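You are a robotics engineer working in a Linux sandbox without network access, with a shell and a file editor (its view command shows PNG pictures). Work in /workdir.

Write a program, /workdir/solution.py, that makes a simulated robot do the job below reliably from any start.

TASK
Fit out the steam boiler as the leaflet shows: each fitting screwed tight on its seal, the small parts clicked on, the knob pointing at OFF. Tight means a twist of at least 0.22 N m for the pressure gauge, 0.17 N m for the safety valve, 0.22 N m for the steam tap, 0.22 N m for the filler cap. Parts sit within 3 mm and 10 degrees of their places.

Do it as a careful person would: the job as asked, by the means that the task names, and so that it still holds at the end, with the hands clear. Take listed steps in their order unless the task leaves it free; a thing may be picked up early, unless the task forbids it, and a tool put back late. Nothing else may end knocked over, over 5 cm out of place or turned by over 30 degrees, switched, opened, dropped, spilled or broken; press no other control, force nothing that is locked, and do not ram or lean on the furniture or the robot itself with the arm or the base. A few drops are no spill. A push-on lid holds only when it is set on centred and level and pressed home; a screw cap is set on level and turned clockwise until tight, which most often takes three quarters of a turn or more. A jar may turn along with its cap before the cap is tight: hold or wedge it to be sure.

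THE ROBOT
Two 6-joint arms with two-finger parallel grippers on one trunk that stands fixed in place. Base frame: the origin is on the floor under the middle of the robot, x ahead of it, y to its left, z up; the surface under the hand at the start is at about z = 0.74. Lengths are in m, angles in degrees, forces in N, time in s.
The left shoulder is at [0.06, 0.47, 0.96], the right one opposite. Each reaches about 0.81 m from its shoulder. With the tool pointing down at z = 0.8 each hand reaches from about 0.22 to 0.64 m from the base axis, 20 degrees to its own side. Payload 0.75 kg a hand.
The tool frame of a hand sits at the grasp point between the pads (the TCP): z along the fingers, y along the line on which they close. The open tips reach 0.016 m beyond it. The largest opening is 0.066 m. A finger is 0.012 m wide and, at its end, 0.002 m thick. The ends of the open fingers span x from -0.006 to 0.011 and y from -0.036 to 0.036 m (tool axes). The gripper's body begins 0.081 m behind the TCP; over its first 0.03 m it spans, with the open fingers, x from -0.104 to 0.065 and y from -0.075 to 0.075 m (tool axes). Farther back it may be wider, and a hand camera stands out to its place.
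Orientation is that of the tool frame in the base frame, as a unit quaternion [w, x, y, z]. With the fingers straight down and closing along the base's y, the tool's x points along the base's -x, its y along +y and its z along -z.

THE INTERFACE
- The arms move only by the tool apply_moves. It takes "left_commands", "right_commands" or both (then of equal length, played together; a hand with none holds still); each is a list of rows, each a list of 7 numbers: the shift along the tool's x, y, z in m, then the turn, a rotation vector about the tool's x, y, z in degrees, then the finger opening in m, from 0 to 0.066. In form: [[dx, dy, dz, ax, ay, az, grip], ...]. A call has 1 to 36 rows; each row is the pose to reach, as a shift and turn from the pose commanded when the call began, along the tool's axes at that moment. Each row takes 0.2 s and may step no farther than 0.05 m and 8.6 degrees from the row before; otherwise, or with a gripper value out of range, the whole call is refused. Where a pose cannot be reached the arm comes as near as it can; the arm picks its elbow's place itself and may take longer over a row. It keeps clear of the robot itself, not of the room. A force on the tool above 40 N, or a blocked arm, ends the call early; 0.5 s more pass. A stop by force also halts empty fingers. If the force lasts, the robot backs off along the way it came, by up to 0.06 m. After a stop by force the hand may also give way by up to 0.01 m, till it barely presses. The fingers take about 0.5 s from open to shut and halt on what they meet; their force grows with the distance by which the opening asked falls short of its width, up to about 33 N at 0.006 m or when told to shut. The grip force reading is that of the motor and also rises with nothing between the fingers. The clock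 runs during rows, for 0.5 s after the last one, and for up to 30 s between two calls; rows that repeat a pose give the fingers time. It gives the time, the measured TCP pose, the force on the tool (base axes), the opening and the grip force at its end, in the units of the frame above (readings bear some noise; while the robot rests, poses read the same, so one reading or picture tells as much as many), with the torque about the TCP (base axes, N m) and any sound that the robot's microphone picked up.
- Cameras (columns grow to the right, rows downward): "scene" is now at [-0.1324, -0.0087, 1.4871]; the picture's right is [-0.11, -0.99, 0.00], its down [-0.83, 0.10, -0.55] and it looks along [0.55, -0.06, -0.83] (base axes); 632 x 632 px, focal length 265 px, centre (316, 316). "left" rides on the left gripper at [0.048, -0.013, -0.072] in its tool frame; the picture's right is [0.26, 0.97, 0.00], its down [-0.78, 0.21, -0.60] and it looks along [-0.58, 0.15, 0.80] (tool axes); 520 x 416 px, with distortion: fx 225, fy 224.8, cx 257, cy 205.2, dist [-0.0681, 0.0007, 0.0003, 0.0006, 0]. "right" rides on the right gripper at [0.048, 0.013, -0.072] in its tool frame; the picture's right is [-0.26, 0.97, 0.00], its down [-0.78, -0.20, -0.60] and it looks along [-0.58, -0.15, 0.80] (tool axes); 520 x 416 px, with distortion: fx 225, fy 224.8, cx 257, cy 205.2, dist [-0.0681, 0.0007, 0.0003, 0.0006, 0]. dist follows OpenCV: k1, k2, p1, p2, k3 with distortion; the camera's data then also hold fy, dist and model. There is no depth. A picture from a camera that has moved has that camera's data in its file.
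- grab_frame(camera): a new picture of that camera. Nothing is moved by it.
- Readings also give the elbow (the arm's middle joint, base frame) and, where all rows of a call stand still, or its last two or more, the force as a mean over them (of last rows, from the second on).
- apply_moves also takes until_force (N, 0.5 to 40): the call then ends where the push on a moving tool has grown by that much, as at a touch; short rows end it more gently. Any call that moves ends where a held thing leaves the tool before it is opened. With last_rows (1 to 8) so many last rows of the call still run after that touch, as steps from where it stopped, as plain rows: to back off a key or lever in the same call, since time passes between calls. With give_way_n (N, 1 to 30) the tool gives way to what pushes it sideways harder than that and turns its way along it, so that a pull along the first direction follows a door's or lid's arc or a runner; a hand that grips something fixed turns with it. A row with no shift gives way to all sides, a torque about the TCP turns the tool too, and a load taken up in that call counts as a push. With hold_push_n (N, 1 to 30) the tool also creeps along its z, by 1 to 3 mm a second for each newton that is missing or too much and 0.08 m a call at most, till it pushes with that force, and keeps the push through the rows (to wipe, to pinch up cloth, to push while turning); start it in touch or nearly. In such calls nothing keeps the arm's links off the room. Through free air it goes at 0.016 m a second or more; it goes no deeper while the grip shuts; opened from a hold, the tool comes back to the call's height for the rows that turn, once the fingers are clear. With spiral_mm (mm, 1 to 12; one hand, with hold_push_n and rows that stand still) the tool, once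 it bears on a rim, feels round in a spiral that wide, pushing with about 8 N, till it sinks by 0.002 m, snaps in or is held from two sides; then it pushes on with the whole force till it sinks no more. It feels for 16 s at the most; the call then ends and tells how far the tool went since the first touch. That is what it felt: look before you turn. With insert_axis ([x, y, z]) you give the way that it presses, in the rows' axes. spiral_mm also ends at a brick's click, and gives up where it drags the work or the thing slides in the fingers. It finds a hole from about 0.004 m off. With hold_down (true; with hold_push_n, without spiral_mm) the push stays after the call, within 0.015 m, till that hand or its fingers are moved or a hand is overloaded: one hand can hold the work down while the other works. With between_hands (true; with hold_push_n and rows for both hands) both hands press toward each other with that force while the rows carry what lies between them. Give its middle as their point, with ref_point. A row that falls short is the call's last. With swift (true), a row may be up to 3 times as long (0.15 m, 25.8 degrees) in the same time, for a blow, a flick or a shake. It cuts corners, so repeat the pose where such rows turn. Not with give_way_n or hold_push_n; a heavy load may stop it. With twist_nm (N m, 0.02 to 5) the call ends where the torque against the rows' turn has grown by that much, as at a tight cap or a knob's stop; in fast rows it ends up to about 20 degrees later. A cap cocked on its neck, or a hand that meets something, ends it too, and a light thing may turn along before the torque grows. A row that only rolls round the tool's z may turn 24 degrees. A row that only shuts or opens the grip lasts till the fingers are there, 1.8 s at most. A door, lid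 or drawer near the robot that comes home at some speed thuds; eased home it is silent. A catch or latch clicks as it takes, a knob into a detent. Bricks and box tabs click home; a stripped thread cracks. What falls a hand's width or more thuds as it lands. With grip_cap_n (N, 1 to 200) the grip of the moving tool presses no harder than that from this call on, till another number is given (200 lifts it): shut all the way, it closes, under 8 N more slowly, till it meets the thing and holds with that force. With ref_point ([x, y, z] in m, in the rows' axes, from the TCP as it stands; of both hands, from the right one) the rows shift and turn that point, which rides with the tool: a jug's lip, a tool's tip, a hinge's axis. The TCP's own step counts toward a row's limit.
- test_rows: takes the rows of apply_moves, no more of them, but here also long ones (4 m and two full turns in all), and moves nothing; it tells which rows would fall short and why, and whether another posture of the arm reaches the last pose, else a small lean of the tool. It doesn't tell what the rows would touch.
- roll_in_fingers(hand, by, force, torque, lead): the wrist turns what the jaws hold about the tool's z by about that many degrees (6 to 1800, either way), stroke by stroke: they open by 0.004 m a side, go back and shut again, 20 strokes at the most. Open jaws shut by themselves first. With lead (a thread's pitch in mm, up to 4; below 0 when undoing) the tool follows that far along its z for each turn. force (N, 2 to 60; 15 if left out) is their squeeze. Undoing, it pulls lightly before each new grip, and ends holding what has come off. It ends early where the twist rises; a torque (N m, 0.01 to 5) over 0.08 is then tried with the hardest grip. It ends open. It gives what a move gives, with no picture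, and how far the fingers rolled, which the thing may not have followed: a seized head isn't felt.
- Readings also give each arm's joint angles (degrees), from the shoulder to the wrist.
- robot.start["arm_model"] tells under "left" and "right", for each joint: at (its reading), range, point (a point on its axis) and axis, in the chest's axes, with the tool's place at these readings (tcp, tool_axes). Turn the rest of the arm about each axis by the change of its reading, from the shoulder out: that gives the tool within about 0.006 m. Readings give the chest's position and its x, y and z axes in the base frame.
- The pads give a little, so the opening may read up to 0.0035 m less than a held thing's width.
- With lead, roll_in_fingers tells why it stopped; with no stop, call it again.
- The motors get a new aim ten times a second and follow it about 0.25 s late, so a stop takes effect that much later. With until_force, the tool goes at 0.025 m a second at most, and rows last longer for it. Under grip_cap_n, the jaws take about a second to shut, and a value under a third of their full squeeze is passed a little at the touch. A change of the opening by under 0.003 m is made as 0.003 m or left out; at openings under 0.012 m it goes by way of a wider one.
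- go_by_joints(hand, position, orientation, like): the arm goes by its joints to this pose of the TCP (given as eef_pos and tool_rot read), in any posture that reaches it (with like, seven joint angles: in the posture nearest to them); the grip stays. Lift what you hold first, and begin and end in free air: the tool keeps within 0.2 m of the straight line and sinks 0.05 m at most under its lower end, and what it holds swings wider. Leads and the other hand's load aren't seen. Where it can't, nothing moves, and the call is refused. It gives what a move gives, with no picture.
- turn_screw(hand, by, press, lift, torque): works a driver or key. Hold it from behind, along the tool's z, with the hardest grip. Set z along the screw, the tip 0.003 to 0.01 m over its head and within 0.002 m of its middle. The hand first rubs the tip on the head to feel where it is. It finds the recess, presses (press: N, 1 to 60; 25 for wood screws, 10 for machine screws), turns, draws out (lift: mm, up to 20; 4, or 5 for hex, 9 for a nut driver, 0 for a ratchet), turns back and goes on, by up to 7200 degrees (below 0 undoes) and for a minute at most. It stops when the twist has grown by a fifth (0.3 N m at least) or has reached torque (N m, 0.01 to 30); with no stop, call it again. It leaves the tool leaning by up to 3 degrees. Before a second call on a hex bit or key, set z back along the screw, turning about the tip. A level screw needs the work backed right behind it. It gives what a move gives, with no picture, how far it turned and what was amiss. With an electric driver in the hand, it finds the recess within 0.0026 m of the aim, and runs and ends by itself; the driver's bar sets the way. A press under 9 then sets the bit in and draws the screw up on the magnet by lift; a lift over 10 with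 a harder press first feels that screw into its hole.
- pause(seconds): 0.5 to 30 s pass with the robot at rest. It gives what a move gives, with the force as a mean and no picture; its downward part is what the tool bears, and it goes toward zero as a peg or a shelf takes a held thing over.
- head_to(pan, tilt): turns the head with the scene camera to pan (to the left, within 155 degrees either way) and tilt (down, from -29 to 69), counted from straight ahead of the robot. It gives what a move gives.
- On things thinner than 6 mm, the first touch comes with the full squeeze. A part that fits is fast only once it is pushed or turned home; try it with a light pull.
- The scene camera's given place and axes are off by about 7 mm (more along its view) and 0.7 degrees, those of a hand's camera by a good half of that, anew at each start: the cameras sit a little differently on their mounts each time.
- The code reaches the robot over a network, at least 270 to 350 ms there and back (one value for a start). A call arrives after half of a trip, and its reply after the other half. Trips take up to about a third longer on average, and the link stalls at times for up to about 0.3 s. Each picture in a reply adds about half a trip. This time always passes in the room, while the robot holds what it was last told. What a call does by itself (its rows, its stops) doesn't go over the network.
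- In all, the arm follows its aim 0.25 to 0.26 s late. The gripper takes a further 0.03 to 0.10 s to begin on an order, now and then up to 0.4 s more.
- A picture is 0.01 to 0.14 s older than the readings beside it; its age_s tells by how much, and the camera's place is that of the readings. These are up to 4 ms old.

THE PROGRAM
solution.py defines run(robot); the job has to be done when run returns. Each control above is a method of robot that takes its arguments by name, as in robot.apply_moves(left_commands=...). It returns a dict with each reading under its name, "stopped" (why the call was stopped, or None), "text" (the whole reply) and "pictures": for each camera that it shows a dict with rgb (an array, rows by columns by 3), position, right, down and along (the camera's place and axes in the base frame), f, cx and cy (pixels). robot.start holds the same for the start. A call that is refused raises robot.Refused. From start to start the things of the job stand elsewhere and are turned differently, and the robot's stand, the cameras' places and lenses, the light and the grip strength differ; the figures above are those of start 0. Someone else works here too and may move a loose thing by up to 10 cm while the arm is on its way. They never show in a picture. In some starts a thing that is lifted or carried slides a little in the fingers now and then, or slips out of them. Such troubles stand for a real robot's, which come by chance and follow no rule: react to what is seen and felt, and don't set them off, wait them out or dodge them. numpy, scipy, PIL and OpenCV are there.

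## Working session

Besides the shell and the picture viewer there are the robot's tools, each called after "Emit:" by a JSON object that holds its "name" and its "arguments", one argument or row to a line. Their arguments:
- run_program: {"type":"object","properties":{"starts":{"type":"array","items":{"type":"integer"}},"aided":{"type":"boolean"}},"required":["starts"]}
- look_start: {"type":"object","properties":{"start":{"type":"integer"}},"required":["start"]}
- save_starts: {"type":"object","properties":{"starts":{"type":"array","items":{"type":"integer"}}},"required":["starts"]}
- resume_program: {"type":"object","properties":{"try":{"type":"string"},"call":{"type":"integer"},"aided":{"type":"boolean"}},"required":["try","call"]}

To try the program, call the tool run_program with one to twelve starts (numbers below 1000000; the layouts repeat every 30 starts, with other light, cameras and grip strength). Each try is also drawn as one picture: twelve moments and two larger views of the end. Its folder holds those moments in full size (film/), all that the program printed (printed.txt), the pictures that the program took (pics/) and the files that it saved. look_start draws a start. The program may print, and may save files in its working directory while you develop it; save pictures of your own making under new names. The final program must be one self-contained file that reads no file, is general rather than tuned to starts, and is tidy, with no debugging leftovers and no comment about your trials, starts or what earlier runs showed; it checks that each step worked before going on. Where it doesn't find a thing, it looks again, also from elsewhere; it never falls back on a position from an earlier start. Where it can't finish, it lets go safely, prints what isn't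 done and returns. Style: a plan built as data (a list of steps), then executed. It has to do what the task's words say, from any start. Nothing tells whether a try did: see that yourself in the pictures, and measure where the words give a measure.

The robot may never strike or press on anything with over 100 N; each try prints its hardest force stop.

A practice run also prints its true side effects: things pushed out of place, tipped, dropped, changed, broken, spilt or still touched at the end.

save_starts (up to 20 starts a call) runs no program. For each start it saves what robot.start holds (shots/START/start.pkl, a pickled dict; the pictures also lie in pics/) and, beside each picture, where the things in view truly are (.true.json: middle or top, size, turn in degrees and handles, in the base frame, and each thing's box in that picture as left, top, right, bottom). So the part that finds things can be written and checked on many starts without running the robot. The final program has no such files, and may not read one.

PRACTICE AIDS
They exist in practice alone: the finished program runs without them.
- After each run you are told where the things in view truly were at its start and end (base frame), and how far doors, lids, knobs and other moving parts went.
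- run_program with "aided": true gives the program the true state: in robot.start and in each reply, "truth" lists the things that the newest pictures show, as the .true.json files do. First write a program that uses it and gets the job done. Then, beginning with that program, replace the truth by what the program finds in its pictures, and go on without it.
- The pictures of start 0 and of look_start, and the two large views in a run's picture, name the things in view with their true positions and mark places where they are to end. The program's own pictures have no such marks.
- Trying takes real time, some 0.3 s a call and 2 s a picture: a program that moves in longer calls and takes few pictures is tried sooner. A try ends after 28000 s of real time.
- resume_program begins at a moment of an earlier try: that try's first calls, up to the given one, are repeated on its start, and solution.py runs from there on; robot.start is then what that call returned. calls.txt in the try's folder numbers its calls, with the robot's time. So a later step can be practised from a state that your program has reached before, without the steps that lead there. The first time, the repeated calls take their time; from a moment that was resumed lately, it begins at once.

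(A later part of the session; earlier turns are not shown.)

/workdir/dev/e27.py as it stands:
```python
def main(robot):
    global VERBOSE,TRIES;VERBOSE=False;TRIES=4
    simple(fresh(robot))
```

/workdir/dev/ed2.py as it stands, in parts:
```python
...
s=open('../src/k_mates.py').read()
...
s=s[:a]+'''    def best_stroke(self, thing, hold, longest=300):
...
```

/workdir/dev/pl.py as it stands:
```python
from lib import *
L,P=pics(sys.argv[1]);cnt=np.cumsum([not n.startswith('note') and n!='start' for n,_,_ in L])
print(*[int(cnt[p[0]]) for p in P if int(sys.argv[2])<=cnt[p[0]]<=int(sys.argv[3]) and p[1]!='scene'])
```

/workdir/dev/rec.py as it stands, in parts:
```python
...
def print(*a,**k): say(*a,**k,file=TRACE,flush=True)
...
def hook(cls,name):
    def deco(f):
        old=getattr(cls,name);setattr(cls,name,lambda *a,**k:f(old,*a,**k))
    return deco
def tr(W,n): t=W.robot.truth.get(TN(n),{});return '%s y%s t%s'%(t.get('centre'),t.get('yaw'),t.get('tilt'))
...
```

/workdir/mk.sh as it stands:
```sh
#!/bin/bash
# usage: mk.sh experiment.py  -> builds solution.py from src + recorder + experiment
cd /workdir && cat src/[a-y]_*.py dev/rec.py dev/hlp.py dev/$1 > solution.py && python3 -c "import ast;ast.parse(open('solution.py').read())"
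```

```bash
cd /workdir && cat dev/rec.py dev/hlp.py; ls runs | tail -12; df -h /workdir | tail -1
```

```text
import pickle, time, traceback
np.set_printoptions(precision=2, suppress=True, linewidth=200)
LOG=[]
class Rec:
    def __init__(s,r): s._r=r;s.start=r.start;s.Refused=r.Refused;s.last=r.start;s.truth={};LOG.append(('start',{},s._strip(r.start)))
    def _strip(s,o):
        d={k:v for k,v in o.items() if k!='pictures'}
        t=o.get('truth') or []
        if isinstance(t,dict): t=t.get('things',[])
        for a in t: s.truth[a['name']]=a
        if 'time' in o: s.time=o['time']
        d['pictures']={c:{k:v for k,v in p.items() if k!='rgb'} for c,p in o.get('pictures',{}).items()};return d
    def __getattr__(s,n):
        def f(**k):
            o=getattr(s._r,n)(**k);LOG.append((n,k,s._strip(o)));s.last=o
            if o.get('stopped') and 'left the tool' not in o['stopped'] and 'torque grew' not in o['stopped'] or 'out of reach' in o['text']: print('!!',ncalls(),(o.get('stopped') or str(extra(o)))[:90])
            return o
        return f
def extra(o): return [l for l in o['text'].split('\n') if not l.startswith(('left_','right_','chest','head pan','time','left joints allow','right joints allow'))]
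def note(tag,**k): LOG.append(('note:'+tag,k,{}))
import builtins
say=builtins.print
TRACE=open('trace.txt','w')
def print(*a,**k): say(*a,**k,file=TRACE,flush=True)
def run(robot):
    try: main(Rec(robot))
    except Exception: say(traceback.format_exc()[-1000:]);print(traceback.format_exc())
    finally: pickle.dump(LOG,open('log.pkl','wb'))
TN=lambda n:n.replace('blue stopper','blue outlet stopper').replace(' lens',' lamp lens')
def ncalls(): return sum(1 for n,_,_ in LOG if not n.startswith('note') and n!='start')+Rec.base
Rec.base=0
def save(W,tag):
    d=dict(tints=W.tints,errors=W.errors,doubt=W.doubt,boiler_guess=W.boiler_guess,leaflet=W.leaflet,call=ncalls(),truth=W.robot.truth,
        things={n:(t.T,t.fitted) for n,t in W.things.items()},arms={s:(a.aim,a.in_step,a.lean,a.grip,a.held and (a.held.name,a.grasp.index),a.in_hand) for s,a in W.arms.items()},
        first={s:(dict(rgb=v.raw,f=v.focal[0],fy=v.focal[1],cx=v.middle[0],cy=v.middle[1],dist=v.distortion),None) for s,v in W.first_views.items()})
    pickle.dump(d,open('ck_%s.pkl'%tag,'wb'));print('ck',tag,d['call'])
def load(W,path):
    d=pickle.load(open('/workdir/runs/%s/ck_%s.pkl'%tuple(path.split(':')),'rb'));W.adopt(d['errors'],d['doubt']);W.boiler_guess,W.leaflet=d['boiler_guess'],d['leaflet'];Rec.base=d['call'];W.tints=d.get('tints',W.tints)
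    if hasattr(W.robot,'truth'): W.robot.truth={**d['truth'],**W.robot.truth}
    for n,(T,f) in d['things'].items(): W.things[n].T,W.things[n].fitted=T,f
    for s,a in W.arms.items(): a.aim,a.in_step,a.lean,a.grip,h,a.in_hand=d['arms'][s];a.held=h and W.things[h[0]];a.grasp=h and W.grasp_at(a.held.holds,h[1])
    for s,(p,m) in d['first'].items(): v=W.first_views[s]=View(p,W.tints[s]);v.side,v.width,v.held,v.window=s,WIDE,None,None
import sys
VERBOSE=False;CUR=[''];MERIT=[0]
E6=np.array([1e3,1e3,1e3,1,1,1])
def hook(cls,name):
    def deco(f):
        old=getattr(cls,name);setattr(cls,name,lambda *a,**k:f(old,*a,**k))
    return deco
def tr(W,n): t=W.robot.truth.get(TN(n),{});return '%s y%s t%s'%(t.get('centre'),t.get('yaw'),t.get('tilt'))
def sounds(arm): return [l[:50] for l in extra(arm.reply) if l.strip() and 'stops so far' not in l][:2] or ''
def caller(n=3): return sys._getframe(n).f_code.co_name
@hook(Handler,'merit')
def _(old,W,th,T,v,outs,shape=None):
    m=old(W,th,T,v,outs,shape);MERIT.append(round(float(m),2));note('fit',kind=caller(),name=th.name,T=T,agree=agreement(outs),merit=m,errors=W.errors,boiler=W.boiler,side=v.side);return m
@hook(Handler,'check_hand')
def _(old,W,arm,v):
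    MERIT.clear();n=arm.held.name
    try: old(W,arm,v)
    except Trouble: print('   unseen c%d w%.1f'%(ncalls(),arm.width*1e3),MERIT,tr(W,n));raise
@hook(Handler,'take')
def _(old,W,th,g):
    print(' take %s c%d %s hold %d lean %.0f'%(th.name,ncalls(),g.arm.side,th.holds.index(g.hold),angle_between((th.T@g.tool)[:3,2],-UP)),tr(W,th.name));old(W,th,g)
    print('  held c%d w%.1f g%.0f'%(ncalls(),g.arm.width*1e3,g.arm.reply[g.arm.side+'_grasp_force']),MERIT,(gap(g.arm.in_hand@g.tool@pose(g.point),pose(g.point))*E6).round(1),tr(W,th.name))
@hook(Handler,'set_down')
def _(old,W,arm,place,**k):
    th=arm.held;old(W,arm,place,**k);print('  set c%d'%ncalls(),(th.centre*1e3).round(),'t%.0f'%angle_between(th.T[:3,2],UP),tr(W,th.name))
@hook(Handler,'sight')
def _(old,W,arm,site,rest):
    T=old(W,arm,site,rest);e=-arm.error(T,arm.in_hand[:3,3])*E6;note('sight',e=e,name=arm.held.name,in_hand=arm.in_hand)
    if e[2]<rest[2,3]*0+[s.entry-s.rest for s in FITTING if s.part==arm.held.name][0]+8: print('   sight c%d'%ncalls(),e.round(1)[:5],MERIT,tr(W,arm.held.name))
    return T
@hook(Arm,'sink')
def _(old,arm,T,p,**k):
    c=ncalls();left=old(arm,T,p,**k);who=caller()
    if who in('insert','slip_over','shove'): print('  sink c%d n%d'%(ncalls(),ncalls()-c),(-arm.error(T,p)*E6).round(1)[:5],'w%.1f F%.0f'%(arm.width*1e3,norm(arm.force)),tr(arm,CUR[0]),sounds(arm))
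    return left
@hook(Arm,'rub')
def _(old,arm,T,p):
    c=ncalls();R=old(arm,T,p);print('  rub n%d'%(ncalls()-c),(gap(R,T)[:2]*1e3).round(1));return R
@hook(Arm,'push')
def _(old,s,T,p,*a,**k):
    c=s.clicks;n=ncalls();left=old(s,T,p,*a,**k);print('  push c%d n%d left %.1f click %d'%(ncalls(),ncalls()-n,left*1e3,s.clicks-c),s.side[0],'lean %.0f'%angle_between(s.tool[:3,2],-UP),(s.error(T,p)[:2]*1e3).round(1),tr(s,CUR[0]));return left
@hook(Handler,'inspect')
def _(old,W,arm,th,site):
    T=old(W,arm,th,site);print('  seat c%d'%ncalls(),(T[:3,3]*1e3).round(1),'tilt %.1f head %.0f'%(angle_between(T[:3,2],UP),heading(T[:3,0])),tr(W,th.name));return T
@hook(Fitter,'best_stroke')
def _(old,W,th,*a):
    g,stroke=old(W,th,*a)
    if caller()!='look_over': print('  strokes c%d'%ncalls(),g.arm.side,stroke,'lean %.0f'%angle_between(g.tool[:3,2],-UP),caller())
    return g,stroke
@hook(Fitter,'swing')
def _(old,W,g,T,a,b,*r,**k):
    e=old(W,g,T,a,b,*r,**k);arm=g.arm
    if caller()=='pull_tight': print('  idle %.2f'%arm.twist(T))
    if 'twist_nm' in k: print('  turn %.0f'%(e-a),'g%.0f M %.2f'%(arm.reply[arm.side+'_grasp_force'],arm.twist(T)),tr(W,CUR[0])[15:],arm.stop[32:48] if 'tool pass' not in arm.stop else 'FORCE')
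    return e
@hook(Handler,'shove')
def _(old,W,th,sh):
    print('  shove',th.name,'c%d t%.0f'%(ncalls(),W.robot.time),(apply(th.T,th.shape.centre)*1e3).round(),'tilt %.0f'%angle_between(th.T[:3,2],UP),tr(W,th.name),'%.1f %s %s way %.0f h%.0f'%(sh.cost,sh.pusher.arm.side,'rake' if sh.pusher.width else 'tips',heading(sh.way),(apply(sh.tool,sh.pusher.end)[2]-TABLE)*1e3));old(W,th,sh)
def fresh(robot,ck=None):
    W=Fitter(robot)
    if ck: load(W,ck)
    else: W.survey();save(W,'survey');print('missing',[n for n,t in W.things.items() if t.T is None])
    return W
def held(W): return W.arms['left' if W.arms['left'].held else 'right']
def simple(W,names=None,stop=False,limit=5500,plan=None):
    out=[];broken=set()
    for step in plan or PLAN:
        ready=step.action is Fitter.lay_ready;tag=('ready ' if ready else '')+step.part
        if (names is None or step.part in names) and not W.things[step.part].fitted and W.robot.time<limit and step.site not in broken:
            c=ncalls();print('==',tag,'t%.0f c%d'%(W.robot.time,c));CUR[0]=step.part
            try:
                ok=W.carry_out(step)
                if ok and ncalls()>c: save(W,tag.replace(' ','_'))
                if not ok: print('FAILED',tag);attempt(W.withdraw)
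            except Exception: print(traceback.format_exc());ok=False;out.append('EXC')
            if not ok: broken.add(step.site)
            if not ok or W.things[step.part].misses or ready and ncalls()>c: out.append('%s %s'%(tag,'FAILED' if not ok else '+%d'%W.things[step.part].misses))
            if stop and not ok: break
    attempt(W.withdraw);s='END t%.0f cpu %.0f c%d %s'%(W.robot.time,time.process_time(),ncalls(),'; '.join(out));say(s);print(s)
NAMES=[s.part for s in FITTING]
@hook(Handler,'pry')
def _(old,W,th):
    print(' pry %s c%d'%(th.name,ncalls()),tr(W,th.name),tr(W,'seal board'))
    try: old(W,th)
    finally: print('  pried c%d'%ncalls(),None if th.T is None else ((th.centre*1e3).round(),round(tilt_of(th.T))),tr(W,th.name),tr(W,'seal board'))
@hook(Arm,'creep')
def _(old,arm,g,p):
    far=norm((g-apply(arm.tool,p))[:2]);c=ncalls();Z=[];st=arm.step_to
    def f(*a): st(*a);Z.append(round((apply(arm.tool,p)-g)[2]*1e3))
    arm.step_to=f
    try: old(arm,g,p)
    finally: del arm.step_to
    if far>.02: print('   creep c%d'%ncalls(),((apply(arm.tool,p)-g)*1e3).round(),Z,'F%.0f'%norm(arm.force))
089_start72
089_start76
089_start78
089_start88
090_start100
090_start102
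090_start103
090_start108
090_start118
090_start91
090_start94
090_start95
/dev/vda        252G  5.5G   76G   7% /
```

```bash
cd /workdir && python3 - <<'E'
p='dev/rec.py';s=open(p).read()
old=s[s.index("@hook(Fitter,'swing')"):s.index("@hook(Handler,'shove')")]
new='''@hook(Fitter,'wrench')
def _(old,W,th,g,T,*r,**k):
    e=old(W,th,g,T,*r,**k);print('  turn %.0f'%e[0],e[1],tr(W,CUR[0])[15:]);return e
@hook(Fitter,'twists')
def _(old,W,g,T,stroke):
    L=[]
    try:
        for t in old(W,g,T,stroke): L.append(round(float(t),2));yield t
    finally: print('  twists w%.0f'%(g.arm.width*1e3),L,tr(W,CUR[0])[15:])
'''
open(p,'w').write(s.replace(old,new))
E
sed -i 's/TRIES=4/TRIES=6/' dev/e27.py && ./mk.sh e27.py
```

```text
(no output)
```

Emit:
{"name": "run_program", "arguments": {
  "starts": [123,126,128,129,133,135,137,139],
  "aided": true
}}

```text
start 123: the program ran to its end; ended at 2870 s after 1571 calls; force stops 1, the hardest at 40 N; side effects: none; picture: runs/091_start123/film.png
truly, at the start (base frame, m): blue seal middle [0.525, 0.284, 0.764], turned -96.0 degrees; red seal middle [0.518, 0.215, 0.764], turned -96.0 degrees; green seal middle [0.6, 0.277, 0.764], turned -96.0 degrees; black seal middle [0.593, 0.207, 0.764], turned -96.0 degrees; strainer middle [0.365, 0.198, 0.759], turned -171.0 degrees; pressure gauge middle [0.68, -0.437, 0.762], turned -82.0 degrees; safety valve middle [0.655, -0.26, 0.753], turned 134.0 degrees; steam tap middle [0.36, -0.508, 0.751], turned -130.0 degrees; filler cap middle [0.564, -0.52, 0.763], turned -152.0 degrees; red handwheel middle [0.465, -0.489, 0.748], turned -86.0 degrees; red lamp lens middle [0.48, 0.363, 0.748], turned 23.0 degrees; green lamp lens middle [0.403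, 0.263, 0.748], turned -41.0 degrees; heat knob middle [0.363, -0.137, 0.75], turned -179.0 degrees; blue outlet stopper middle [0.347, 0.147, 0.75], turned 113.0 degrees; seal board middle [0.561, 0.246, 0.754], turned -96.0 degrees; stopper stand middle [0.355, -0.255, 0.75], turned -90.0 degrees
truly, at the end (base frame, m): red seal middle [0.546, -0.05, 0.859], turned -152.0 degrees; green seal middle [0.544, -0.145, 0.847], turned -69.0 degrees; pressure gauge middle [0.545, 0.055, 0.871], turned 1.0 degrees; safety valve middle [0.655, -0.26, 0.753], turned 134.0 degrees; steam tap middle [0.549, -0.14, 0.877], turned 52.0 degrees; filler cap middle [0.453, 0.055, 0.872], turned -23.0 degrees; red handwheel middle [0.545, -0.145, 0.904], turned 120.0 degrees; red lamp lens middle [0.479, -0.015, 0.849], turned 61.0 degrees; green lamp lens middle [0.433, -0.015, 0.849], turned -133.0 degrees; heat knob middle [0.45, -0.08, 0.85], turned -90.0 degrees; blue outlet stopper middle [0.453, -0.15, 0.862], turned 138.0 degrees; stopper stand middle [0.355, -0.255, 0.75], turned -90.0 degrees; fitting board middle [0.537, -0.354, 0.75], turned -99.0 degrees; seal board middle [0.551, 0.24, 0.754], turned -95.0 degrees
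END t2870 cpu 179 c1571 black seal +1; green seal +1; red seal FAILED; pressure gauge +1

start 126: the program ran to its end; ended at 2569 s after 1356 calls; force stops 0; side effects: none; picture: runs/091_start126/film.png
truly, at the start (base frame, m): blue seal middle [0.369, 0.36, 0.764], turned -82.0 degrees; red seal middle [0.379, 0.291, 0.764], turned -82.0 degrees; green seal middle [0.444, 0.371, 0.764], turned -82.0 degrees; black seal middle [0.453, 0.301, 0.764], turned -82.0 degrees; strainer middle [0.544, 0.359, 0.759], turned 143.0 degrees; pressure gauge middle [0.355, -0.367, 0.762], turned 95.0 degrees; safety valve middle [0.306, -0.061, 0.753], turned -47.0 degrees; steam tap middle [0.54, -0.257, 0.751], turned -2.0 degrees; filler cap middle [0.491, -0.14, 0.765], turned -169.0 degrees; red handwheel middle [0.359, -0.097, 0.748], turned -2.0 degrees; red lamp lens middle [0.606, 0.454, 0.748], turned 83.0 degrees; green lamp lens middle [0.337, 0.102, 0.748], turned 2.0 degrees; heat knob middle [0.454, -0.316, 0.75], turned -66.0 degrees; blue outlet stopper middle [0.436, -0.208, 0.75], turned -48.0 degrees; stopper stand middle [0.355, -0.155, 0.75], turned -90.0 degrees; seal board middle [0.414, 0.331, 0.754], turned -82.0 degrees
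truly, at the end (base frame, m): blue seal middle [0.545, 0.155, 0.847], turned 60.0 degrees; red seal middle [0.545, 0.055, 0.847], turned 32.0 degrees; green seal middle [0.545, -0.045, 0.847], turned 22.0 degrees; black seal middle [0.454, 0.155, 0.847], turned 78.0 degrees; pressure gauge middle [0.545, 0.155, 0.871], turned 171.0 degrees; safety valve middle [0.545, 0.055, 0.882], turned -116.0 degrees; steam tap middle [0.546, -0.039, 0.877], turned 77.0 degrees; filler cap middle [0.453, 0.155, 0.872], turned -43.0 degrees; red handwheel middle [0.545, -0.045, 0.904], turned 75.0 degrees; red lamp lens middle [0.479, 0.085, 0.849], turned 57.0 degrees; green lamp lens middle [0.433, 0.085, 0.849], turned 30.0 degrees; heat knob middle [0.45, 0.02, 0.85], turned -90.0 degrees; blue outlet stopper middle [0.453, -0.05, 0.862], turned 172.0 degrees; seal board middle [0.412, 0.335, 0.754], turned -82.0 degrees; stopper stand middle [0.355, -0.155, 0.75], turned -90.0 degrees
END t2569 cpu 115 c1356 filler cap +1

start 128: the program ran to its end; ended at 2373 s after 1279 calls; force stops 0; side effects: none; picture: runs/091_start128/film.png
truly, at the start (base frame, m): blue seal middle [0.461, 0.338, 0.764], turned -113.0 degrees; red seal middle [0.434, 0.273, 0.764], turned -113.0 degrees; green seal middle [0.53, 0.309, 0.764], turned -113.0 degrees; black seal middle [0.503, 0.245, 0.764], turned -113.0 degrees; strainer middle [0.337, 0.265, 0.759], turned -64.0 degrees; pressure gauge middle [0.551, -0.24, 0.762], turned 22.0 degrees; safety valve middle [0.395, -0.408, 0.753], turned -116.0 degrees; steam tap middle [0.416, -0.492, 0.751], turned -12.0 degrees; filler cap middle [0.597, -0.401, 0.769], turned 41.0 degrees; red handwheel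 middle [0.309, -0.341, 0.748], turned -155.0 degrees; red lamp lens middle [0.276, -0.067, 0.748], turned -156.0 degrees; green lamp lens middle [0.323, 0.324, 0.748], turned 58.0 degrees; heat knob middle [0.376, -0.297, 0.75], turned -114.0 degrees; blue outlet stopper middle [0.481, -0.502, 0.75], turned 137.0 degrees; stopper stand middle [0.305, -0.255, 0.75], turned -90.0 degrees; seal board middle [0.484, 0.29, 0.754], turned -113.0 degrees
truly, at the end (base frame, m): black seal middle [0.403, 0.056, 0.847], turned 173.0 degrees; pressure gauge middle [0.495, 0.055, 0.871], turned -16.0 degrees; safety valve middle [0.495, -0.045, 0.882], turned -174.0 degrees; steam tap middle [0.499, -0.141, 0.877], turned 47.0 degrees; filler cap middle [0.403, 0.055, 0.872], turned 33.0 degrees; red handwheel middle [0.495, -0.145, 0.904], turned -45.0 degrees; red lamp lens middle [0.429, -0.015, 0.849], turned -146.0 degrees; green lamp lens middle [0.383, -0.015, 0.849], turned 103.0 degrees; heat knob middle [0.4, -0.08, 0.85], turned -91.0 degrees; blue outlet stopper middle [0.403, -0.15, 0.862], turned 124.0 degrees; stopper stand middle [0.305, -0.255, 0.75], turned -90.0 degrees; fitting board middle [0.501, -0.354, 0.75], turned -90.0 degrees; seal board middle [0.485, 0.295, 0.754], turned -110.0 degrees
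END t2373 cpu 145 c1279

start 129: the program ran to its end; ended at 2707 s after 1445 calls; force stops 0; side effects: none; picture: runs/091_start129/film.png
truly, at the start (base frame, m): blue seal middle [0.546, 0.442, 0.764], turned -107.0 degrees; red seal middle [0.525, 0.375, 0.764], turned -107.0 degrees; green seal middle [0.618, 0.42, 0.764], turned -107.0 degrees; black seal middle [0.597, 0.353, 0.764], turned -107.0 degrees; strainer middle [0.372, 0.312, 0.759], turned 167.0 degrees; pressure gauge middle [0.661, -0.211, 0.762], turned -45.0 degrees; safety valve middle [0.371, -0.292, 0.753], turned 14.0 degrees; steam tap middle [0.643, -0.147, 0.751], turned -45.0 degrees; filler cap middle [0.45, -0.418, 0.763], turned -107.0 degrees; red handwheel middle [0.421, -0.223, 0.748], turned 87.0 degrees; red lamp lens middle [0.307, 0.256, 0.748], turned 25.0 degrees; green lamp lens middle [0.352, 0.105, 0.748], turned -60.0 degrees; heat knob middle [0.636, -0.382, 0.75], turned -34.0 degrees; blue outlet stopper middle [0.379, -0.095, 0.75], turned -140.0 degrees; stopper stand middle [0.355, -0.155, 0.75], turned -90.0 degrees; fitting board middle [0.55, -0.255, 0.75], turned -90.0 degrees
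truly, at the end (base frame, m): blue seal middle [0.544, 0.155, 0.847], turned 22.0 degrees; red seal middle [0.545, 0.055, 0.847], turned 177.0 degrees; green seal middle [0.546, -0.045, 0.847], turned -121.0 degrees; black seal middle [0.452, 0.155, 0.847], turned 143.0 degrees; pressure gauge middle [0.545, 0.155, 0.871], turned -124.0 degrees; safety valve middle [0.545, 0.055, 0.882], turned -162.0 degrees; steam tap middle [0.547, -0.039, 0.877], turned 68.0 degrees; filler cap middle [0.453, 0.155, 0.872], turned -120.0 degrees; red handwheel middle [0.545, -0.045, 0.904], turned 44.0 degrees; red lamp lens middle [0.479, 0.085, 0.849], turned -69.0 degrees; green lamp lens middle [0.433, 0.085, 0.849], turned -52.0 degrees; heat knob middle [0.45, 0.02, 0.85], turned -91.0 degrees; blue outlet stopper middle [0.453, -0.05, 0.862], turned 157.0 degrees; stopper stand middle [0.355, -0.155, 0.75], turned -90.0 degrees; seal board middle [0.565, 0.395, 0.754], turned -108.0 degrees; fitting board middle [0.55, -0.255, 0.75], turned -90.0 degrees
END t2707 cpu 136 c1445 black seal +1; green seal +1; blue seal +1

start 133: the program ran to its end; ended at 2627 s after 1377 calls; force stops 0; side effects: none; picture: runs/091_start133/film.png
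truly, at the start (base frame, m): blue seal middle [0.466, 0.304, 0.764], turned -96.0 degrees; red seal middle [0.46, 0.234, 0.764], turned -96.0 degrees; green seal middle [0.541, 0.296, 0.764], turned -96.0 degrees; black seal middle [0.534, 0.227, 0.764], turned -96.0 degrees; strainer middle [0.274, 0.373, 0.759], turned 41.0 degrees; pressure gauge middle [0.711, -0.369, 0.762], turned -5.0 degrees; safety valve middle [0.575, -0.265, 0.758], turned 86.0 degrees; steam tap middle [0.482, -0.289, 0.761], turned 127.0 degrees; filler cap middle [0.566, -0.499, 0.763], turned 171.0 degrees; red handwheel middle [0.352, -0.327, 0.748], turned 49.0 degrees; red lamp lens middle [0.374, 0.172, 0.748], turned 49.0 degrees; heat knob middle [0.338, -0.476, 0.75], turned 135.0 degrees; stopper stand middle [0.305, -0.255, 0.75], turned -90.0 degrees; fitting board middle [0.5, -0.355, 0.75], turned -90.0 degrees; seal board middle [0.503, 0.265, 0.754], turned -96.0 degrees
truly, at the end (base frame, m): blue seal middle [0.494, 0.055, 0.847], turned 92.0 degrees; red seal middle [0.495, -0.045, 0.847], turned -46.0 degrees; green seal middle [0.495, -0.146, 0.847], turned 45.0 degrees; black seal middle [0.404, 0.054, 0.847], turned 146.0 degrees; pressure gauge middle [0.495, 0.055, 0.871], turned 60.0 degrees; safety valve middle [0.495, -0.045, 0.882], turned -170.0 degrees; steam tap middle [0.499, -0.14, 0.877], turned 54.0 degrees; filler cap middle [0.403, 0.055, 0.872], turned 153.0 degrees; red handwheel middle [0.495, -0.145, 0.904], turned -105.0 degrees; red lamp lens middle [0.429, -0.015, 0.849], turned 95.0 degrees; green lamp lens middle [0.383, -0.015, 0.849], turned 106.0 degrees; heat knob middle [0.4, -0.08, 0.85], turned -90.0 degrees; blue outlet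 stopper middle [0.403, -0.15, 0.862], turned 115.0 degrees; stopper stand middle [0.305, -0.255, 0.75], turned -90.0 degrees; fitting board middle [0.5, -0.355, 0.75], turned -90.0 degrees; seal board middle [0.503, 0.258, 0.754], turned -96.0 degrees
END t2627 cpu 111 c1377 strainer +1

start 135: the program ran to its end; ended at 3777 s after 2078 calls; force stops 0; side effects: none; picture: runs/091_start135/film.png
truly, at the start (base frame, m): red seal middle [0.449, 0.272, 0.764], turned -85.0 degrees; green seal middle [0.518, 0.348, 0.764], turned -85.0 degrees; black seal middle [0.523, 0.278, 0.764], turned -85.0 degrees; strainer middle [0.336, 0.214, 0.759], turned 31.0 degrees; pressure gauge middle [0.306, -0.06, 0.762], turned 142.0 degrees; safety valve middle [0.448, -0.229, 0.753], turned 105.0 degrees; steam tap middle [0.419, -0.442, 0.751], turned 64.0 degrees; filler cap middle [0.291, -0.376, 0.763], turned 170.0 degrees; red handwheel middle [0.582, -0.503, 0.748], turned -18.0 degrees; red lamp lens middle [0.274, 0.042, 0.748], turned 52.0 degrees; green lamp lens middle [0.407, 0.193, 0.748], turned 29.0 degrees; heat knob middle [0.372, -0.345, 0.75], turned 140.0 degrees; blue outlet stopper middle [0.656, -0.178, 0.75], turned 98.0 degrees; stopper stand middle [0.305, -0.255, 0.75], turned -90.0 degrees; fitting board middle [0.505, -0.325, 0.75], turned -80.0 degrees; seal board middle [0.486, 0.31, 0.754], turned -85.0 degrees
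truly, at the end (base frame, m): blue seal middle [0.494, 0.055, 0.847], turned 92.0 degrees; black seal middle [0.528, 0.289, 0.764], turned -71.0 degrees; strainer middle [0.291, -0.002, 0.759], turned -180.0 degrees; pressure gauge middle [0.495, 0.055, 0.871], turned 122.0 degrees; safety valve middle [0.328, -0.518, 0.752], turned -117.0 degrees; steam tap middle [0.419, -0.442, 0.751], turned 64.0 degrees; filler cap middle [0.291, -0.376, 0.763], turned 170.0 degrees; red handwheel middle [0.582, -0.503, 0.748], turned -18.0 degrees; red lamp lens middle [0.429, -0.015, 0.849], turned 78.0 degrees; green lamp lens middle [0.383, -0.015, 0.849], turned -23.0 degrees; heat knob middle [0.4, -0.08, 0.85], turned -91.0 degrees; blue outlet stopper middle [0.403, -0.15, 0.862], turned 109.0 degrees; stopper stand middle [0.305, -0.255, 0.75], turned -90.0 degrees; seal board middle [0.483, 0.312, 0.754], turned -83.0 degrees; fitting board middle [0.505, -0.325, 0.75], turned -80.0 degrees
END t3776 cpu 529 c2078 ready safety valve +0; ready blue stopper +0; black seal FAILED; green seal FAILED; red seal FAILED

start 137: the program ran to its end; ended at 3435 s after 1741 calls; force stops 1, the hardest at 40 N; side effects: none; picture: runs/091_start137/film.png
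truly, at the start (base frame, m): blue seal middle [0.38, 0.309, 0.764], turned -82.0 degrees; red seal middle [0.39, 0.239, 0.764], turned -82.0 degrees; green seal middle [0.454, 0.319, 0.764], turned -82.0 degrees; black seal middle [0.464, 0.25, 0.764], turned -82.0 degrees; strainer middle [0.487, 0.415, 0.759], turned 53.0 degrees; pressure gauge middle [0.587, -0.222, 0.762], turned -86.0 degrees; safety valve middle [0.571, -0.362, 0.763], turned 40.0 degrees; steam tap middle [0.635, -0.504, 0.751], turned -139.0 degrees; filler cap middle [0.344, -0.39, 0.763], turned 74.0 degrees; red handwheel middle [0.344, -0.104, 0.748], turned 23.0 degrees; red lamp lens middle [0.345, -0.015, 0.748], turned 101.0 degrees; green lamp lens middle [0.349, 0.066, 0.748], turned 67.0 degrees; heat knob middle [0.421, -0.256, 0.75], turned 79.0 degrees; blue outlet stopper middle [0.531, -0.246, 0.75], turned 49.0 degrees; seal board middle [0.424, 0.28, 0.754], turned -82.0 degrees; stopper stand middle [0.355, -0.255, 0.75], turned -90.0 degrees
truly, at the end (base frame, m): blue seal middle [0.544, 0.055, 0.847], turned -128.0 degrees; red seal middle [0.545, -0.046, 0.847], turned 73.0 degrees; green seal middle [0.545, -0.144, 0.847], turned -159.0 degrees; black seal middle [0.452, 0.055, 0.847], turned -105.0 degrees; pressure gauge middle [0.545, 0.055, 0.871], turned -135.0 degrees; safety valve middle [0.545, -0.045, 0.882], turned -98.0 degrees; steam tap middle [0.549, -0.14, 0.877], turned 49.0 degrees; filler cap middle [0.453, 0.055, 0.872], turned -156.0 degrees; red handwheel middle [0.545, -0.145, 0.904], turned 119.0 degrees; red lamp lens middle [0.479, -0.015, 0.849], turned 157.0 degrees; green lamp lens middle [0.433, -0.015, 0.849], turned 3.0 degrees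; heat knob middle [0.45, -0.08, 0.85], turned -90.0 degrees; blue outlet stopper middle [0.453, -0.15, 0.862], turned 124.0 degrees; stopper stand middle [0.355, -0.255, 0.75], turned -90.0 degrees; seal board middle [0.396, 0.238, 0.754], turned -92.0 degrees; fitting board middle [0.576, -0.396, 0.75], turned -85.0 degrees
END t3434 cpu 208 c1741 black seal +1; blue seal +4; pressure gauge +1

start 139: the program ran to its end; ended at 2630 s after 1459 calls; force stops 1, the hardest at 40 N; side effects: none; picture: runs/091_start139/film.png
truly, at the start (base frame, m): blue seal middle [0.46, 0.4, 0.764], turned -90.0 degrees; red seal middle [0.46, 0.33, 0.764], turned -90.0 degrees; green seal middle [0.535, 0.4, 0.764], turned -90.0 degrees; black seal middle [0.535, 0.33, 0.764], turned -90.0 degrees; strainer middle [0.348, 0.356, 0.759], turned -2.0 degrees; pressure gauge middle [0.291, 0.05, 0.762], turned -156.0 degrees; safety valve middle [0.629, -0.188, 0.753], turned -87.0 degrees; steam tap middle [0.411, -0.326, 0.754], turned -17.0 degrees; filler cap middle [0.4, -0.199, 0.768], turned -25.0 degrees; red handwheel middle [0.304, -0.227, 0.748], turned -54.0 degrees; red lamp lens middle [0.455, 0.521, 0.748], turned 139.0 degrees; heat knob middle [0.27, -0.366, 0.75], turned 110.0 degrees; blue outlet stopper middle [0.295, 0.17, 0.75], turned -167.0 degrees; stopper stand middle [0.305, -0.155, 0.75], turned -90.0 degrees; seal board middle [0.5, 0.365, 0.754], turned -90.0 degrees; fitting board middle [0.506, -0.269, 0.75], turned -85.0 degrees
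truly, at the end (base frame, m): blue seal middle [0.495, 0.155, 0.847], turned 96.0 degrees; red seal middle [0.494, 0.055, 0.847], turned 76.0 degrees; green seal middle [0.495, -0.045, 0.847], turned -176.0 degrees; black seal middle [0.403, 0.155, 0.847], turned -105.0 degrees; safety valve middle [0.495, 0.055, 0.882], turned -143.0 degrees; steam tap middle [0.495, -0.039, 0.877], turned 94.0 degrees; filler cap middle [0.403, 0.155, 0.872], turned -114.0 degrees; red handwheel middle [0.495, -0.045, 0.904], turned -138.0 degrees; red lamp lens middle [0.429, 0.085, 0.849], turned -169.0 degrees; green lamp lens middle [0.383, 0.085, 0.849], turned -78.0 degrees; heat knob middle [0.4, 0.02, 0.85], turned -90.0 degrees; blue outlet stopper middle [0.403, -0.05, 0.862], turned 78.0 degrees; seal board middle [0.493, 0.325, 0.754], turned -100.0 degrees; fitting board middle [0.506, -0.269, 0.75], turned -85.0 degrees; stopper stand middle [0.305, -0.155, 0.75], turned -90.0 degrees
END t2630 cpu 159 c1459 green seal +1; pressure gauge FAILED
```

```bash
cd /workdir; grep -E ', try |^FAILED|Traceback' runs/091_*/trace.txt | cut -c10-125
```

```text
start123/trace.txt:black seal, try 1: something is in the way of the left hand
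start123/trace.txt:green seal, try 1: the right arm was stopped: stopped in row 2 (right hand): the held thing left 
start123/trace.txt:red seal, try 1: the red seal is not on its stud
start123/trace.txt:red seal, try 2: the fingers missed the red seal
start123/trace.txt:red seal, try 3: the left arm was stopped: stopped in row 2 (left hand): the force on the tool pa
start123/trace.txt:red seal, try 4: the fingers missed the red seal
start123/trace.txt:red seal, try 5: the red seal lies otherwise than it seemed
start123/trace.txt:red seal, try 6: the fingers missed the red seal
start123/trace.txt:FAILED red seal
start123/trace.txt:pressure gauge, try 1: the pressure gauge is not where it was
start126/trace.txt:filler cap, try 1: the right arm was stopped: stopped in row 6 (right hand): the held thing left 
start129/trace.txt:black seal, try 1: the left arm was stopped: stopped in row 7 (left hand): the held thing left th
start129/trace.txt:green seal, try 1: the right arm was stopped: stopped in row 6 (right hand): the held thing left 
start129/trace.txt:blue seal, try 1: the blue seal has stayed where it was
start133/trace.txt:strainer, try 1: the strainer is not where it was
start135/trace.txt:black seal, try 1: no hand can get at the black seal
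start135/trace.txt:black seal, try 2: no hand can get at the black seal
start135/trace.txt:black seal, try 3: no hand can get at the black seal
start135/trace.txt:black seal, try 4: no hand can get at the black seal
start135/trace.txt:black seal, try 5: the fingers missed the black seal
start135/trace.txt:black seal, try 6: the fingers missed the black seal
start135/trace.txt:FAILED black seal
start135/trace.txt:green seal, try 1: the fingers missed the black seal
start135/trace.txt:green seal, try 2: the fingers missed the black seal
start135/trace.txt:green seal, try 3: the fingers missed the black seal
start135/trace.txt:green seal, try 4: the fingers missed the black seal
start135/trace.txt:green seal, try 5: no hand can get at the green seal
start135/trace.txt:green seal, try 6: the fingers missed the green seal
start135/trace.txt:FAILED green seal
start135/trace.txt:red seal, try 1: the red seal has stayed where it was
start135/trace.txt:red seal, try 2: the red seal is not on its stud
start135/trace.txt:red seal, try 3: the red seal has stayed where it was
start135/trace.txt:red seal, try 4: the red seal has stayed where it was
start135/trace.txt:red seal, try 5: the red seal is not where it was
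start135/trace.txt:red seal, try 6: the red seal is not on its stud
start135/trace.txt:FAILED red seal
start137/trace.txt:black seal, try 1: no hand can get at the black seal
start137/trace.txt:blue seal, try 1: the blue seal is not on its stud
start137/trace.txt:blue seal, try 2: the left arm was stopped: stopped in row 2 (left hand): the held thing left the
start137/trace.txt:blue seal, try 3: the left arm was stopped: stopped in row 7 (left hand): the held thing left the
start137/trace.txt:blue seal, try 4: the right arm was stopped: stopped in row 2 (right hand): the held thing left t
start137/trace.txt:pressure gauge, try 1: the pressure gauge sits badly in the hand
start139/trace.txt:green seal, try 1: the left arm was stopped: stopped in row 2 (left hand): the force on the tool 
start139/trace.txt:pressure gauge, try 1: the fingers missed the pressure gauge
start139/trace.txt:pressure gauge, try 2: no hand can get at the pressure gauge
start139/trace.txt:pressure gauge, try 3: no hand can get at the pressure gauge
start139/trace.txt:pressure gauge, try 4: no hand can get at the pressure gauge
start139/trace.txt:pressure gauge, try 5: no hand can get at the pressure gauge
start139/trace.txt:pressure gauge, try 6: no hand can get at the pressure gauge
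start139/trace.txt:FAILED pressure gauge
```

```bash
cd /workdir && cat dev/sec.sh; head -c 5000 runs/091_start135/trace.txt | cut -c1-190
```

```text
#!/bin/bash
# sec.sh RUN_startNN 'part'
awk -v p="== $2" 'index($0,"==")==1{on=index($0,p)==1} on' /workdir/runs/$1/trace.txt | grep -v '^  turn' | cut -c1-${3:-190}
ck survey 59
missing []
== ready safety valve t130 c59
  shove safety valve c59 t130 [ 454. -225.  753.] tilt 89 [0.448, -0.229, 0.753] y105.0 t91 2.3 right tips way 30 h13
  sink c77 n12 [-0.9 -0.7 -0.3  0.6 -0.4] w0.0 F6 [0.448, -0.229, 0.753] y105.0 t91 
   creep c84 [-0. -0.  2.] [-1, 0, 1, 2, 2, 2, 2] F6
 take safety valve c100 right hold 0 lean 15 [0.461, -0.229, 0.752] y84.0 t90
  held c120 w23.8 g33 [0.77] [ 0.   0.  -2.9 -6.1  1.6 -1.5] [0.457, -0.233, 0.783] y119.0 t89
  set c130 [ 338. -519.  752.] t90 [0.328, -0.518, 0.752] y-117.0 t90
ck ready_safety_valve 130
== ready steam tap t262 c130
== ready pressure gauge t262 c130
== ready red handwheel t262 c130
== ready green lens t262 c130
== ready red lens t262 c130
== ready blue stopper t262 c130
  shove blue stopper c130 t262 [ 659. -173.  750.] tilt 91 [0.656, -0.178, 0.75] y98.0 t91 2.3 right tips way -30 h11
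  sink c148 n12 [-0.5 -0.4 -1.1  1.7 -0.5] w0.0 F24 [0.656, -0.178, 0.75] y98.0 t91 
   creep c155 [-3. -3.  2.] [1, 1, 1, 1, 1, 2, 2] F12
 take blue stopper c169 right hold 0 lean 31 [0.666, -0.201, 0.75] y-101.0 t91
  held c185 w18.0 g33 [0.66] [-1.3 -0.1 -0.6  0.3 -0.4  0.4] [0.662, -0.203, 0.784] y-100.0 t91
  set c195 [ 374. -276.  748.] t91 [0.366, -0.272, 0.75] y27.0 t91
ck ready_blue_stopper 195
== ready heat knob t357 c195
== ready strainer t357 c195
== ready filler cap t357 c195
== black seal t357 c195
 pry black seal c195 [0.523, 0.278, 0.764] y-85.0 t0 [0.486, 0.31, 0.754] y-85.0 t0
  pried c222 (array([526., 279., 760.]), 12) [0.523, 0.277, 0.764] y-81.0 t0 [0.486, 0.31, 0.754] y-85.0 t0
 pry black seal c222 [0.523, 0.277, 0.764] y-81.0 t0 [0.486, 0.31, 0.754] y-85.0 t0
  pried c249 (array([524., 283., 764.]), 0) [0.524, 0.278, 0.764] y-83.0 t0 [0.486, 0.31, 0.754] y-85.0 t0
 pry black seal c249 [0.524, 0.278, 0.764] y-83.0 t0 [0.486, 0.31, 0.754] y-85.0 t0
  pried c277 (array([524., 278., 764.]), 0) [0.523, 0.277, 0.764] y-82.0 t0 [0.486, 0.31, 0.754] y-85.0 t0
 pry black seal c277 [0.523, 0.277, 0.764] y-82.0 t0 [0.486, 0.31, 0.754] y-85.0 t0
  pried c301 (array([523., 278., 762.]), 16) [0.523, 0.277, 0.764] y-82.0 t0 [0.486, 0.31, 0.754] y-85.0 t0
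 take green lens c305 left hold 0 lean 7 [0.407, 0.193, 0.748] y29.0 t0
  held c317 w18.6 g32 [0.64] [-0.8 -1.1 -0.8  1.9  0.8 -0.3] [0.407, 0.195, 0.788] y28.0 t1
  set c328 [339. 324. 747.] t0 [0.336, 0.323, 0.748] y-114.0 t0
 take strainer c332 left hold 0 lean 0 [0.336, 0.214, 0.759] y31.0 t0
  held c343 w2.9 g33 [0.49] [-1.3 -1.3 -0.2  1.1  2.5  1.1] [0.334, 0.218, 0.798] y37.0 t0
  set c355 [292.  -1. 762.] t0 [0.291, -0.002, 0.759] y-180.0 t0
black seal, try 1: no hand can get at the black seal
 pry black seal c375 [0.523, 0.277, 0.764] y-82.0 t0 [0.486, 0.31, 0.754] y-85.0 t0
  pried c406 (array([526., 278., 759.]), 16) [0.523, 0.276, 0.764] y-80.0 t0 [0.485, 0.31, 0.754] y-85.0 t0
 pry black seal c406 [0.523, 0.276, 0.764] y-80.0 t0 [0.485, 0.31, 0.754] y-85.0 t0
  pried c430 (array([524., 279., 764.]), 1) [0.524, 0.277, 0.764] y-79.0 t0 [0.485, 0.31, 0.754] y-85.0 t0
 pry black seal c430 [0.524, 0.277, 0.764] y-79.0 t0 [0.485, 0.31, 0.754] y-85.0 t0
  pried c456 (array([524., 282., 760.]), 1) [0.525, 0.278, 0.764] y-78.0 t0 [0.485, 0.31, 0.754] y-85.0 t0
 pry black seal c456 [0.525, 0.278, 0.764] y-78.0 t0 [0.485, 0.31, 0.754] y-85.0 t0
  pried c482 (array([522., 282., 764.]), 0) [0.524, 0.279, 0.764] y-78.0 t0 [0.485, 0.31, 0.754] y-85.0 t0
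 take green lens c485 left hold 0 lean 8 [0.336, 0.323, 0.748] y-114.0 t0
  held c498 w18.3 g33 [0.63] [ 0.4 -1.  -0.2  0.6  2.1  0.1] [0.333, 0.322, 0.788] y-114.0 t0
  set c507 [326. 396. 748.] t0 [0.327, 0.394, 0.748] y-113.0 t0
black seal, try 2: no hand can get at the black seal
 pry black seal c526 [0.524, 0.279, 0.764] y-78.0 t0 [0.485, 0.31, 0.754] y-85.0 t0
  pried c551 (array([523., 279., 764.]), 1) [0.524, 0.279, 0.764] y-78.0 t0 [0.485, 0.31, 0.754] y-85.0 t0
 pry black seal c551 [0.524, 0.279, 0.764] y-78.0 t0 [0.485, 0.31, 0.754] y-85.0 t0
  pried c576 (array([527., 279., 764.]), 0) [0.524, 0.279, 0.764] y-76.0 t0 [0.485, 0.31, 0.754] y-85.0 t0
 pry black seal c576 [0.524, 0.279, 0.764] y-76.0 t0 [0.485, 0.31, 0.754] y-85.0 t0
  pried c603 (array([527., 281., 760.]), 13) [0.524, 0.279, 0.764] y-76.0 t0 [0.486, 0.31, 0.754] y-85.0 t0
 pry black seal c603 [0.524, 0.279, 0.764] y-76.0 t0 [0.486, 0.31, 0.754] y-85.0 t0
  pried c630 (array([525., 280., 764.]), 0) [0.524, 0.279, 0.764] y-76.0 t0 [0.486, 0.31, 0.754] y-85.0 t0
black seal, try 3: no hand can get at the black seal
 pry black seal c639 [0.524, 0.279, 0.764] y-76.0 t0 [0.486, 0.31, 0.754] y-85.0 t0
  pried c667 (array([522., 282., 764.]), 0) [0.524, 0.279, 0.764] y-76.0 t0 [0.486, 0.31, 0.754] y-85.0 t0
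 pry black seal c667 [0.524, 0.279, 0.764] y-76.0 t0 [0.486, 0.31, 0.754] y-85.0 t0
  pried c696 (array([525., 277., 764.]), 0) [0.522, 0.276, 0.764] y-74.0 t0 [0.485, 0.309, 0.754] y-86.0 t0
 pry black seal c696 [0.522, 0.276, 0.764] y-74.0 t0 [0.485, 0.309, 0.754]
```

```bash
cd /workdir && cat dev/off.py dev/cl.py dev/pv.py dev/mf.py
```

```text
"""offline world: W,V=world(run,ck); V(call) -> view"""
from lib import *
TN=lambda n:n.replace('blue stopper','blue outlet stopper').replace(' lens',' lamp lens')
def world(run,ck='survey',base=0):
    L,P=pics(run);d=pickle.load(open('/workdir/runs/%s/ck_%s.pkl'%((run,ck) if ':' not in ck else tuple(ck.split(':'))),'rb'))
    class R: start=L[0][2]
    W=Fitter(R());W.adopt(d['errors'],d['doubt']);W.boiler_guess,W.leaflet=d['boiler_guess'],d['leaflet'];W.tints=d.get('tints',W.tints)
    for n,(T,f) in d['things'].items(): W.things[n].T,W.things[n].fitted=T,f
    for s,(p,m) in d['first'].items(): v=W.first_views[s]=View(p);v.side,v.width,v.held,v.window=s,WIDE,None,None
    W.cnt=np.cumsum([not n.startswith('note') and n!='start' for n,_,_ in L])+base;W.L,W.P=L,P
    def V(c):
        i,cam,p,last,tr=[p for p in P if W.cnt[p[0]]<=int(c) and p[1]!='scene'][-1];arm=W.arms[cam];arm.take_reading(last)
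        v=View(p,W.tints[cam]);v.side,v.read,v.width,v.held,v.in_hand,v.window,v.truth,v.call=cam,arm.read,arm.width,None,None,None,tr,W.cnt[i];return v
    return W,V
def show(W,v,th,T,label='',size=250):
    o=Outline(v,th.shape,inverse(W.camera(v))@T,W.hand_bodies(v),2);h=size/2
    uv=v.project(apply(inverse(W.camera(v))@T,th.shape.corners));lo,hi=uv.min(0),uv.max(0);m=(lo+hi)/2;k=h/(max((hi-lo).max(),30)*.9)
    im=cv2.warpAffine(v.rgb[:,:,::-1].copy(),np.array([[k,0,h-k*m[0]],[0,k,h-k*m[1]]]),(size,size),flags=cv2.INTER_CUBIC)
    if o.count:
        for q,g in zip(v.project(o.points),o.weight*(np.abs(o.offset)<.8)): cv2.circle(im,tuple(((q-m)*k+h).round().astype(int)),1,(255,255,0) if g>.25 else (255,0,255),-1)
    im=np.ascontiguousarray(im[::-1,::-1]);cv2.putText(im,label,(3,14),0,.5,(255,255,255),1);return im
def brief(th,T): return None if T is None else '%s t%.0f h%.0f'%((apply(T,th.shape.centre)*1e3).round(),tilt_of(T),heading(T[:3,2]))
"""cl.py RUN CK NAME call... -> claim replayed on these pictures"""
from off import *
W,V=world(*sys.argv[1:3],int(os.environ.get('BASE',0)));th=W.things[sys.argv[3]];th.T=None;views=[V(c) for c in sys.argv[4:]]
old=W.try_at
def t(thing,T,b,*p):
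    r=old(thing,T,b,*p)
    if r[0]>float(os.environ.get('M',.15)): print(brief(th,T),'-> %.2f'%r[0],brief(th,r[1]))
    return r
W.try_at=t;B=[Backdrop(v,W.bodies(v)) for v in views]
m,T=W.claim(th,B);print('best %.2f'%m,brief(th,T),[{k:v.truth[TN(th.name)][k] for k in('centre','tilt','yaw')} for v in views if TN(th.name) in v.truth][:1])
if T is not None: sheet([show(W,v,th,T,'c%d'%v.call) for v in views[:4]],min(4,len(views)),'/tmp/m.png')
"""pv.py RUN call... -> the hand pictures at these calls, upright, small"""
from lib import *
L,P=pics(sys.argv[1]);cnt=np.cumsum([not n.startswith('note') and n!='start' for n,_,_ in L])+int(os.environ.get('BASE',0));ims=[];k=float(os.environ.get('K',.7))
for c in sys.argv[2:]:
    i,cam,p,last,tr=[p for p in P if cnt[p[0]]<=int(c)][-1];im=np.ascontiguousarray(cv2.resize(View(p).rgb[::-1,::-1,::-1],None,fx=k,fy=k,interpolation=cv2.INTER_AREA))
    cv2.putText(im,'c%d %s'%(cnt[i],cam),(3,14),0,.5,(255,255,255),1);ims.append(im)
sheet(ims,min(3,len(ims)),'/tmp/m.png')
"""R=run mf.py START:CALL ... -> the last fit at or before each call, drawn"""
from off import *
ims=[];cache={}
for a in sys.argv[1:]:
    run,c=a.split(':')[:2];run=run if '_' in run else os.environ['R']+'_start'+run
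    if run not in cache: cache={run:world(run,os.environ.get('CK','survey'),int(os.environ.get('BASE',0)))}
    W,V=cache[run];i,f=[(i,f) for i,(n,f,o) in enumerate(W.L) if n=='note:fit' and W.cnt[i]<=int(c)][-1]
    f=max([g for j,(n,g,o) in enumerate(W.L) if n=='note:fit' and W.cnt[j]==W.cnt[i] and g['name']==f['name']],key=lambda g:g['merit']);th=W.things[f['name']]
    W.adopt(f['errors'],W.doubt);v=V(W.cnt[i]);t=v.truth.get(TN(th.name),{})
    print(len(ims),a,'c%d'%W.cnt[i],f['kind'],th.name,'%.2f/%.2f'%(f['agree'],f['merit']),brief(th,f['T']),'|',t.get('centre'),t.get('tilt'))
    ims.append(show(W,v,th,f['T'],'%d %s %.2f'%(len(ims),f['kind'],f['merit'])))
sheet(ims,min(4,len(ims)),'/tmp/m.png')
```

```bash
cd /workdir/dev && cat cs.py; python3 cs.py 091_start135 195-220; python3 pl.py 091_start135 195 250
```

```text
from lib import *
run=sys.argv[1]
LOG=getlog(run);calls=[(n,k,o) for n,k,o in LOG if not n.startswith('note') and n!='start']
for rng in sys.argv[2:]:
    a,b=map(int,(rng+'-'+rng).split('-')[:2])
    for i in range(a,b+1):
        n,k,o=calls[i-1]
        if n=='grab_frame': print(i,'pic',k['camera']);continue
        s='left' if 'left_commands' in k or k.get('hand')=='left' else 'right';rows=k.get(s+'_commands',[[0]*7])
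        w,x,y,z=o[s+'_tool_rot'];T=pose(o[s+'_eef_pos'],Rotation.from_quat([x,y,z,w]).as_matrix())
        print(i,n[:2],s[0],len(rows),'p',(T[:3,3]*1e3).round(),'q',solve(s,T).round(),'F',np.round(o[s+'_contact_force']),'w%.1f/%.1f g%.0f'%(o[s+'_gripper_width']*1e3,rows[-1][6]*1e3,o[s+'_grasp_force']),(o['stopped'] or '')[8:70])
195 pic right
196 ap r 18 p [ 295. -425. 1061.] q [ 12. -21. 111.  -1.  92.   3.] F [ 2.  2. -6.] w28.1/28.0 g0 
197 ap l 27 p [529. 306. 827.] q [  -5.   51.   64.  -39.   88. -149.] F [ 6. -1.  4.] w36.0/36.0 g0 
198 pic left
199 ap l 8 p [536. 306. 803.] q [  -5.   55.   61.  -38.   87. -149.] F [-21.   2.   4.] w36.0/36.0 g0 
200 pic left
201 ap l 4 p [532. 306. 795.] q [  -5.   56.   62.  -39.   86. -148.] F [ 8. -1.  4.] w36.0/36.0 g0 
202 ap l 2 p [531. 305. 790.] q [  -5.   56.   62.  -39.   86. -148.] F [-5.  2.  5.] w36.0/36.0 g0 
203 ap l 2 p [531. 305. 785.] q [  -5.   57.   62.  -39.   86. -148.] F [-21.   3.   6.] w36.0/36.0 g0 
204 ap l 2 p [532. 305. 783.] q [  -5.   57.   61.  -39.   86. -147.] F [-22.   2.   5.] w36.0/36.0 g0 
205 ap l 2 p [536. 305. 782.] q [  -5.   57.   61.  -39.   85. -147.] F [ 6. -0.  1.] w36.0/36.0 g0 
206 ap l 2 p [535. 305. 781.] q [  -5.   57.   62.  -39.   85. -147.] F [-5.  1.  2.] w36.0/36.0 g0 
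207 ap l 2 p [533. 305. 781.] q [  -5.   57.   62.  -39.   85. -147.] F [-11.   1.   3.] w36.0/36.0 g0 
208 ap l 2 p [532. 304. 783.] q [  -5.   57.   62.  -39.   86. -147.] F [-10.   2.   3.] w36.0/36.0 g0 
209 ap l 2 p [532. 303. 784.] q [  -5.   58.   61.  -40.   86. -147.] F [-14.   1.   4.] w36.0/36.0 g0 
210 ap l 2 p [531. 301. 784.] q [  -5.   58.   61.  -40.   86. -147.] F [-8.  2.  4.] w36.0/36.0 g0 
211 ap l 2 p [530. 300. 784.] q [  -5.   58.   62.  -40.   87. -147.] F [-14.   0.   4.] w36.0/36.0 g0 
212 ap l 2 p [529. 300. 786.] q [  -5.   58.   61.  -40.   87. -147.] F [ 6.  0. -8.] w36.0/36.0 g0 
213 ap l 2 p [530. 300. 790.] q [  -5.   57.   62.  -40.   87. -147.] F [10. -0. -8.] w36.0/36.0 g0 
214 ap l 9 p [528. 293. 798.] q [  -6.   54.   64.  -39.   85. -148.] F [24. -2. -8.] w36.0/36.0 g0 
215 ap l 6 p [523. 286. 799.] q [  -7.   54.   65.  -40.   84. -148.] F [24. -2. -6.] w36.0/36.0 g0 
216 ap l 11 p [522. 286. 839.] q [  -7.   50.   66.  -39.   88. -151.] F [ 7. -2. -7.] w36.0/36.0 g0 
217 ap l 9 p [546. 300. 865.] q [ -15.   35.   76.  -12.   66. -128.] F [21. -5. -2.] w66.1/66.0 g0 
218 pic left
219 ap l 8 p [532. 287. 880.] q [-22.  28.  86.   3.  55. -95.] F [18. -7. -1.] w66.1/66.0 g0 
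220 pic left
195 198 200 218 220 222 225 227 245 247 249
```

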